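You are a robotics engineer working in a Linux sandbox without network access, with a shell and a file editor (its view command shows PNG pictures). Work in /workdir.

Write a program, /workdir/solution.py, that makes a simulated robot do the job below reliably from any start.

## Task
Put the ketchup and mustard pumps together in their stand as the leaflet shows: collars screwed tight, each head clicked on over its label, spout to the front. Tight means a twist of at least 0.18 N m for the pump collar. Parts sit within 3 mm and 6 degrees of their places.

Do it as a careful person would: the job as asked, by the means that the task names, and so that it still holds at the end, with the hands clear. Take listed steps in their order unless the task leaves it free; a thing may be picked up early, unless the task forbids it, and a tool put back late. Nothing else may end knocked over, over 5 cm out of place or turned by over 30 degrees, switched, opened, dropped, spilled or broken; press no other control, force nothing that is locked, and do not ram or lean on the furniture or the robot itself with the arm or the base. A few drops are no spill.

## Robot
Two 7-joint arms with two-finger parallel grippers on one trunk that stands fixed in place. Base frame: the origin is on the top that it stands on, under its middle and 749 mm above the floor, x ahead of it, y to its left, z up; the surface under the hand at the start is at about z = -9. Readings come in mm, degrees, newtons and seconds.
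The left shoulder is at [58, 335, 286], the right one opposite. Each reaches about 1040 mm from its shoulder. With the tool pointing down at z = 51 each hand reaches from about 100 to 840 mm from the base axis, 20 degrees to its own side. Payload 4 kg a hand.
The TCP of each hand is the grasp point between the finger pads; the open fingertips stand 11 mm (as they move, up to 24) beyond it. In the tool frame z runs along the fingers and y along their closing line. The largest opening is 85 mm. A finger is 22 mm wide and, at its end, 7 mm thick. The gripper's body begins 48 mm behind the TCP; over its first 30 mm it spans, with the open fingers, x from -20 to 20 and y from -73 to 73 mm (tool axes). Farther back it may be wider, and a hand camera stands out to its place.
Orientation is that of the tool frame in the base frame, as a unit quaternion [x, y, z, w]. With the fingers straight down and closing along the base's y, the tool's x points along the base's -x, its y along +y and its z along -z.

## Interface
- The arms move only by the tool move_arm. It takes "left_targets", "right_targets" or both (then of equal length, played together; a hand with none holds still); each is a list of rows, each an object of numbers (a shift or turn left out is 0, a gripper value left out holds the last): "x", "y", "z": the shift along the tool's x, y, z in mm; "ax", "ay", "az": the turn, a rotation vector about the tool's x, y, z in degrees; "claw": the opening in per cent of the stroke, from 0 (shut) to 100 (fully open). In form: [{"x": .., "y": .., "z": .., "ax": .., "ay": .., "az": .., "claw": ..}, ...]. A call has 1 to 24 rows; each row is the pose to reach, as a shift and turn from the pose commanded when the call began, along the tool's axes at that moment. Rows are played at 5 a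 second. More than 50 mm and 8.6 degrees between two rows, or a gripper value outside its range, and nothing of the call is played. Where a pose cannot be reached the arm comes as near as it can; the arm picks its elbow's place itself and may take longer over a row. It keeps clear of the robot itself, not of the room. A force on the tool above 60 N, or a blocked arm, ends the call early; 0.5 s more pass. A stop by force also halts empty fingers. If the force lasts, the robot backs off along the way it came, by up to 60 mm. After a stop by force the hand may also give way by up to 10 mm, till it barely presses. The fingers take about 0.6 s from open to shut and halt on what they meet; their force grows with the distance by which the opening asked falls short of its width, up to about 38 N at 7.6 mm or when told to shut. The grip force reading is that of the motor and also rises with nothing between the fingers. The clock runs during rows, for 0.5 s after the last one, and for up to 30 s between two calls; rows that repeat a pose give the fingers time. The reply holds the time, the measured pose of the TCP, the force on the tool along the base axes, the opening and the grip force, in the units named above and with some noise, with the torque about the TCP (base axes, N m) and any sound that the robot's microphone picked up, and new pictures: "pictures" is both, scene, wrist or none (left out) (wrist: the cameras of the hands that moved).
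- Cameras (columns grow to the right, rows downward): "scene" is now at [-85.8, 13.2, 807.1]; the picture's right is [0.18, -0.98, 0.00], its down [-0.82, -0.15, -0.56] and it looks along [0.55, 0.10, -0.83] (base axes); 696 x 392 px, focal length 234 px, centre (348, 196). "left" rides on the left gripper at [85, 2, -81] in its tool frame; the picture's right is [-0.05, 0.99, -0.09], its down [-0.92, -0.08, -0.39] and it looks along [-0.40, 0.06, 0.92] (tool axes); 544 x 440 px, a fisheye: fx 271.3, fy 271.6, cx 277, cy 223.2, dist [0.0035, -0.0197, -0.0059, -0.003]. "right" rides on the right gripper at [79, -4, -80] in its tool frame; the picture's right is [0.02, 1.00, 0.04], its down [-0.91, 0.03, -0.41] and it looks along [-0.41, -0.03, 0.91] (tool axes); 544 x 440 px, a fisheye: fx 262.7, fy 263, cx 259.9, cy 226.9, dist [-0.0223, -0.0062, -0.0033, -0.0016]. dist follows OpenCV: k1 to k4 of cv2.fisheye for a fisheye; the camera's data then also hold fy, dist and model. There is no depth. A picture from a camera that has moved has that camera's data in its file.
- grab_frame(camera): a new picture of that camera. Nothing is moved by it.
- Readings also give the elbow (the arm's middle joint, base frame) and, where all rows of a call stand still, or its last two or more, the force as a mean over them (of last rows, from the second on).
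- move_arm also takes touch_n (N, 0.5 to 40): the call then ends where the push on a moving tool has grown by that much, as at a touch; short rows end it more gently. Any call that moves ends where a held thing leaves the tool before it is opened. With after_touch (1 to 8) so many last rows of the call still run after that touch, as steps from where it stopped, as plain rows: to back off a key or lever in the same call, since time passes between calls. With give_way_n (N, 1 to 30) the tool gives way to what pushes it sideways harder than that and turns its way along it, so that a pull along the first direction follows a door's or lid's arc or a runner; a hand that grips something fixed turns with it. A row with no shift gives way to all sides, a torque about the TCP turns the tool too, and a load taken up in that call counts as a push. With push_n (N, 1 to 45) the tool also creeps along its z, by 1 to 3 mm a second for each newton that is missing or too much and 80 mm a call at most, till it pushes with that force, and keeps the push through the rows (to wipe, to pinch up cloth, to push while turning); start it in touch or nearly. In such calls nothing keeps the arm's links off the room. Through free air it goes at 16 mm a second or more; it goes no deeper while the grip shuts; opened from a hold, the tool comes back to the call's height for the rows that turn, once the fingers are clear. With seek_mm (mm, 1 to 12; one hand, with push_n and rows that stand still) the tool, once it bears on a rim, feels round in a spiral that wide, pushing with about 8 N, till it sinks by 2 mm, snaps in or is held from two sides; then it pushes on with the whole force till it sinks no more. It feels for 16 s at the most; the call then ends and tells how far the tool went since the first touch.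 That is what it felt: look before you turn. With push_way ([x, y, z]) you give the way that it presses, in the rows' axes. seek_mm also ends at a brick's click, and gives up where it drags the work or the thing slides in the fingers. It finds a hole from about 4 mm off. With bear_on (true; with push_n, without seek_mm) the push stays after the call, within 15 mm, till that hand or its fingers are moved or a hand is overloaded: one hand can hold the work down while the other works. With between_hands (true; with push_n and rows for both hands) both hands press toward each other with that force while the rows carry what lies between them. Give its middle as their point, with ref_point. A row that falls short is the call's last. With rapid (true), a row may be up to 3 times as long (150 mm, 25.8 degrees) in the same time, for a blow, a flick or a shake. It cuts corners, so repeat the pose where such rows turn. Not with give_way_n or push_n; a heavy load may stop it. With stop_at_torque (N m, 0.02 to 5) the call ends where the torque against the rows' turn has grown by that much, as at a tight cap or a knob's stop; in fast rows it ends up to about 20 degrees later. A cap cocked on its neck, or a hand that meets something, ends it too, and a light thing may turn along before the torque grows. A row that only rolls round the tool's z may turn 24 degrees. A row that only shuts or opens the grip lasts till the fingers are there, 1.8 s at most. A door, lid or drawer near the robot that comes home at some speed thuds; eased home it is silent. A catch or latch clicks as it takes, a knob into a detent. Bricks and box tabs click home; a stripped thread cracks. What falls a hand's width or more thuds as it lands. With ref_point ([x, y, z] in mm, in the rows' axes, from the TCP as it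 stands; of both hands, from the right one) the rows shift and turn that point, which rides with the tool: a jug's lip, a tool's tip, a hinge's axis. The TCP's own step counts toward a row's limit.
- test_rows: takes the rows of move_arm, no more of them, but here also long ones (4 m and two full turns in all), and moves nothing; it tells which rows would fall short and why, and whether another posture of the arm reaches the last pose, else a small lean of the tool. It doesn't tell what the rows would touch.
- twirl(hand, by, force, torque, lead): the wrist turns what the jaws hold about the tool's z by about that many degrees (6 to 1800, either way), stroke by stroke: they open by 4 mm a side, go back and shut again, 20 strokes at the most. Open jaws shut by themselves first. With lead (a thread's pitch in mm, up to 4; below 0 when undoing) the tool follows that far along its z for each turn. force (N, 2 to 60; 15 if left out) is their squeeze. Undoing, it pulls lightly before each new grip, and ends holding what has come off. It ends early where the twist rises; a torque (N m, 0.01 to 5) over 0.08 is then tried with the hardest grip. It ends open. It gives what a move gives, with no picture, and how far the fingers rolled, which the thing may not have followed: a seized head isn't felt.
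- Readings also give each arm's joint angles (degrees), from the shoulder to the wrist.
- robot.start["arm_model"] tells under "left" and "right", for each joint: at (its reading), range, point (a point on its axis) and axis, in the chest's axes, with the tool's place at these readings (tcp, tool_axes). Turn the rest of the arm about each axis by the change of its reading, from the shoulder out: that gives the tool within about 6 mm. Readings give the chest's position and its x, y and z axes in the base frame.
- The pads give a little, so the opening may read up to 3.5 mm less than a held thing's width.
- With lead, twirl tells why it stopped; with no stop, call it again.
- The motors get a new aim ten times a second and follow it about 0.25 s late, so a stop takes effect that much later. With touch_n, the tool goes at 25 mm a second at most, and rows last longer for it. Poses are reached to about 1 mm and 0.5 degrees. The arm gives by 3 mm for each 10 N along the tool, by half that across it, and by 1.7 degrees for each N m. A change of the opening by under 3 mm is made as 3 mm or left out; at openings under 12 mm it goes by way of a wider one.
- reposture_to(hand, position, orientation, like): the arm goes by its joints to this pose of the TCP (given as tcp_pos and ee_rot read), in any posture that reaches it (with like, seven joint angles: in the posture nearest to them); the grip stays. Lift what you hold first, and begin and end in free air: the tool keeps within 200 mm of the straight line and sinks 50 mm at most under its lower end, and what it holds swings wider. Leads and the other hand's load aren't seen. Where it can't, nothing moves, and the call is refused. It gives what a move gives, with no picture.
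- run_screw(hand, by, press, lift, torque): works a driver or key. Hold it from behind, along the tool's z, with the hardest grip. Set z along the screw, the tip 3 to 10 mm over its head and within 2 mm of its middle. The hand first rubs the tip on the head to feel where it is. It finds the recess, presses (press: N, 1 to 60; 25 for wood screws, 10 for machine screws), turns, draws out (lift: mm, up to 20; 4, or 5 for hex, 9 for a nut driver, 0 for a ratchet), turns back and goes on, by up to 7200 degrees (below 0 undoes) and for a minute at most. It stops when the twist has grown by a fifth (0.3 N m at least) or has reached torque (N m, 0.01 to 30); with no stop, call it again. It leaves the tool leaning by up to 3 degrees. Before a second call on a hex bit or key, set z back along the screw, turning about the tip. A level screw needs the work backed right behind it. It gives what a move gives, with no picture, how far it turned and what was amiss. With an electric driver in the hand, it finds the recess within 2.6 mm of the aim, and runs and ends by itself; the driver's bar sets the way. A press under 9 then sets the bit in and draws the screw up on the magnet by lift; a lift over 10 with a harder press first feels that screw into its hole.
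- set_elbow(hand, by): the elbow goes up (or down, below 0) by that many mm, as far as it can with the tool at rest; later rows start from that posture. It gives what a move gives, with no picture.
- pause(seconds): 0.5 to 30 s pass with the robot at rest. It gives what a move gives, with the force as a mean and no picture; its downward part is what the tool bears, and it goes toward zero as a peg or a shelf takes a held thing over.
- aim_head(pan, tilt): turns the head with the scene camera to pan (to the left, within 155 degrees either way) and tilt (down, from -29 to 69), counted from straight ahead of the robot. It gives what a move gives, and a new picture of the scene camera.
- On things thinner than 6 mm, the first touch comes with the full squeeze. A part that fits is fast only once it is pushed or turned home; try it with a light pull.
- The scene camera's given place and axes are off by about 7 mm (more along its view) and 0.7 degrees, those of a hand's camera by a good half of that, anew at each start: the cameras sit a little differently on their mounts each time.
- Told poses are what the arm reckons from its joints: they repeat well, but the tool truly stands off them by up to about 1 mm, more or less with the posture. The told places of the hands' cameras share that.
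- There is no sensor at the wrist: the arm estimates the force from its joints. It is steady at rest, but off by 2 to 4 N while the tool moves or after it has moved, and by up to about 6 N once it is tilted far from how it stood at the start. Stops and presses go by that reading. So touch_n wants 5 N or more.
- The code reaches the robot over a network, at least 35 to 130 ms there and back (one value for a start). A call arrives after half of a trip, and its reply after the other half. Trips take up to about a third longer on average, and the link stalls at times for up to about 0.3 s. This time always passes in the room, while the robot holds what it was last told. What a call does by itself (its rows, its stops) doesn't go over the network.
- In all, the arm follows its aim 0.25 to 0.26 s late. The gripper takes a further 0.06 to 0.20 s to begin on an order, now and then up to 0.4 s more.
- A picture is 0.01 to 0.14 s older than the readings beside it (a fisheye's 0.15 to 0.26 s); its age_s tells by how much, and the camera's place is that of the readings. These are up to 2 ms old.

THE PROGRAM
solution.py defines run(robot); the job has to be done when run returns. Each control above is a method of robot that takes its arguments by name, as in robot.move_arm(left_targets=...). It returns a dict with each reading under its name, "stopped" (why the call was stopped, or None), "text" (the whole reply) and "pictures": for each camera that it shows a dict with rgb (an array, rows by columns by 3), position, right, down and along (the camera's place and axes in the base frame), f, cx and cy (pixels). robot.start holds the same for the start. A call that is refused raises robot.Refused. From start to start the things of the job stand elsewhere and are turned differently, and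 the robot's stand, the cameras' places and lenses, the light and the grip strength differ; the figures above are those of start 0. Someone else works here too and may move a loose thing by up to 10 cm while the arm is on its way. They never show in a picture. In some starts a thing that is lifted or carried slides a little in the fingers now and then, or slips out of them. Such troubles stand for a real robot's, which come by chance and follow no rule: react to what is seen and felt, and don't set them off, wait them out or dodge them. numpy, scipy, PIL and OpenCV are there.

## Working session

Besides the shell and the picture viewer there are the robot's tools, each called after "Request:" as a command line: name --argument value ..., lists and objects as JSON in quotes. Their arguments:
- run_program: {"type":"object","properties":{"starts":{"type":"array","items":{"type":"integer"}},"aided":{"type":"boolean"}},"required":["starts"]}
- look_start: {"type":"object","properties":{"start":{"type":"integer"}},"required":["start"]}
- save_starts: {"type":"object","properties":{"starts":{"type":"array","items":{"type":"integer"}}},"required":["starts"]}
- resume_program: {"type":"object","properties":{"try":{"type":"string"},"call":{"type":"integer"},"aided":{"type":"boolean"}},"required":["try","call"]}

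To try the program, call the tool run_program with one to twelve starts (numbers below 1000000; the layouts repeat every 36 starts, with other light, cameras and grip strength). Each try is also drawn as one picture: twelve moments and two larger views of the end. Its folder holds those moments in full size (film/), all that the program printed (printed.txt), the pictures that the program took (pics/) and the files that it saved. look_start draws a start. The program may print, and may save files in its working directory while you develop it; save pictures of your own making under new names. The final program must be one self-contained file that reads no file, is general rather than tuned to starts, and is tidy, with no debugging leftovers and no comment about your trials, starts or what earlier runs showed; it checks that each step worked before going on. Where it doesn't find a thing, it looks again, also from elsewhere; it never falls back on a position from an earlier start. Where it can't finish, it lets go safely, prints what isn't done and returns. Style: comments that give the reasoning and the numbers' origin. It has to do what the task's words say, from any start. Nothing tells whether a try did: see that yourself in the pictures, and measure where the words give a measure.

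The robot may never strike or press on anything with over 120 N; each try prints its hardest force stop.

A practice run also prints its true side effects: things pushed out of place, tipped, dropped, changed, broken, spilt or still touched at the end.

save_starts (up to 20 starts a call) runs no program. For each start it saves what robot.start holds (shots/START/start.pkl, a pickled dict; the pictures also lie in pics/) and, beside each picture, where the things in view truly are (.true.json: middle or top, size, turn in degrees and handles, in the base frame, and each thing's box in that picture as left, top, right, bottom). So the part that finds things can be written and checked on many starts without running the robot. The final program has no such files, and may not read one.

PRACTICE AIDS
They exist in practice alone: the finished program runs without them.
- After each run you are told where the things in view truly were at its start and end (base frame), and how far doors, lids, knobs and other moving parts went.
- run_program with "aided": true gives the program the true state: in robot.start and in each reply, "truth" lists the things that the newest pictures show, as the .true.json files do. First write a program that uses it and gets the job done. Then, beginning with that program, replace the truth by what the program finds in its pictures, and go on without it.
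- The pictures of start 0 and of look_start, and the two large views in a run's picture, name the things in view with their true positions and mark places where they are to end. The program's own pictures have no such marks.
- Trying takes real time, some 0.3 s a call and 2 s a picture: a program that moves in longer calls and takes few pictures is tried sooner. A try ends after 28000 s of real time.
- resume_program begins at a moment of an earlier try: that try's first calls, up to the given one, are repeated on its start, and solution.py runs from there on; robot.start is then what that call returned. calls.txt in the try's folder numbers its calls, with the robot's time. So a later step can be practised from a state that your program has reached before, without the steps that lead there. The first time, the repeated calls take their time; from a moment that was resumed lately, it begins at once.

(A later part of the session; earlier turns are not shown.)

View /tmp/lab.png

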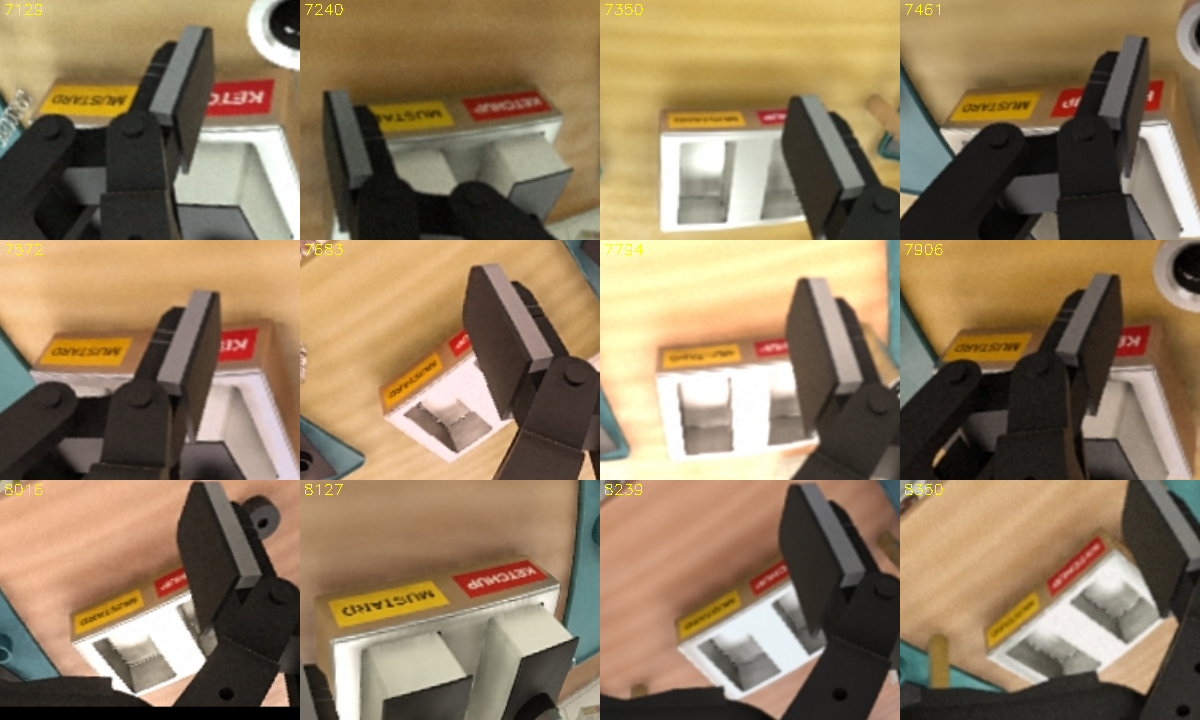

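View /tmp/slip.png

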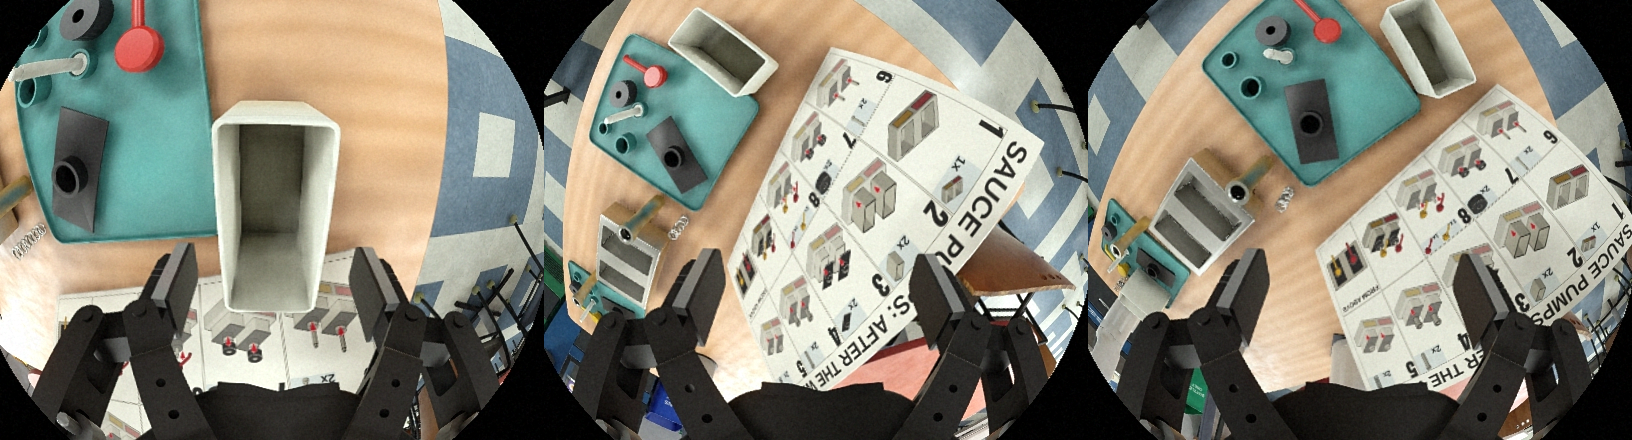

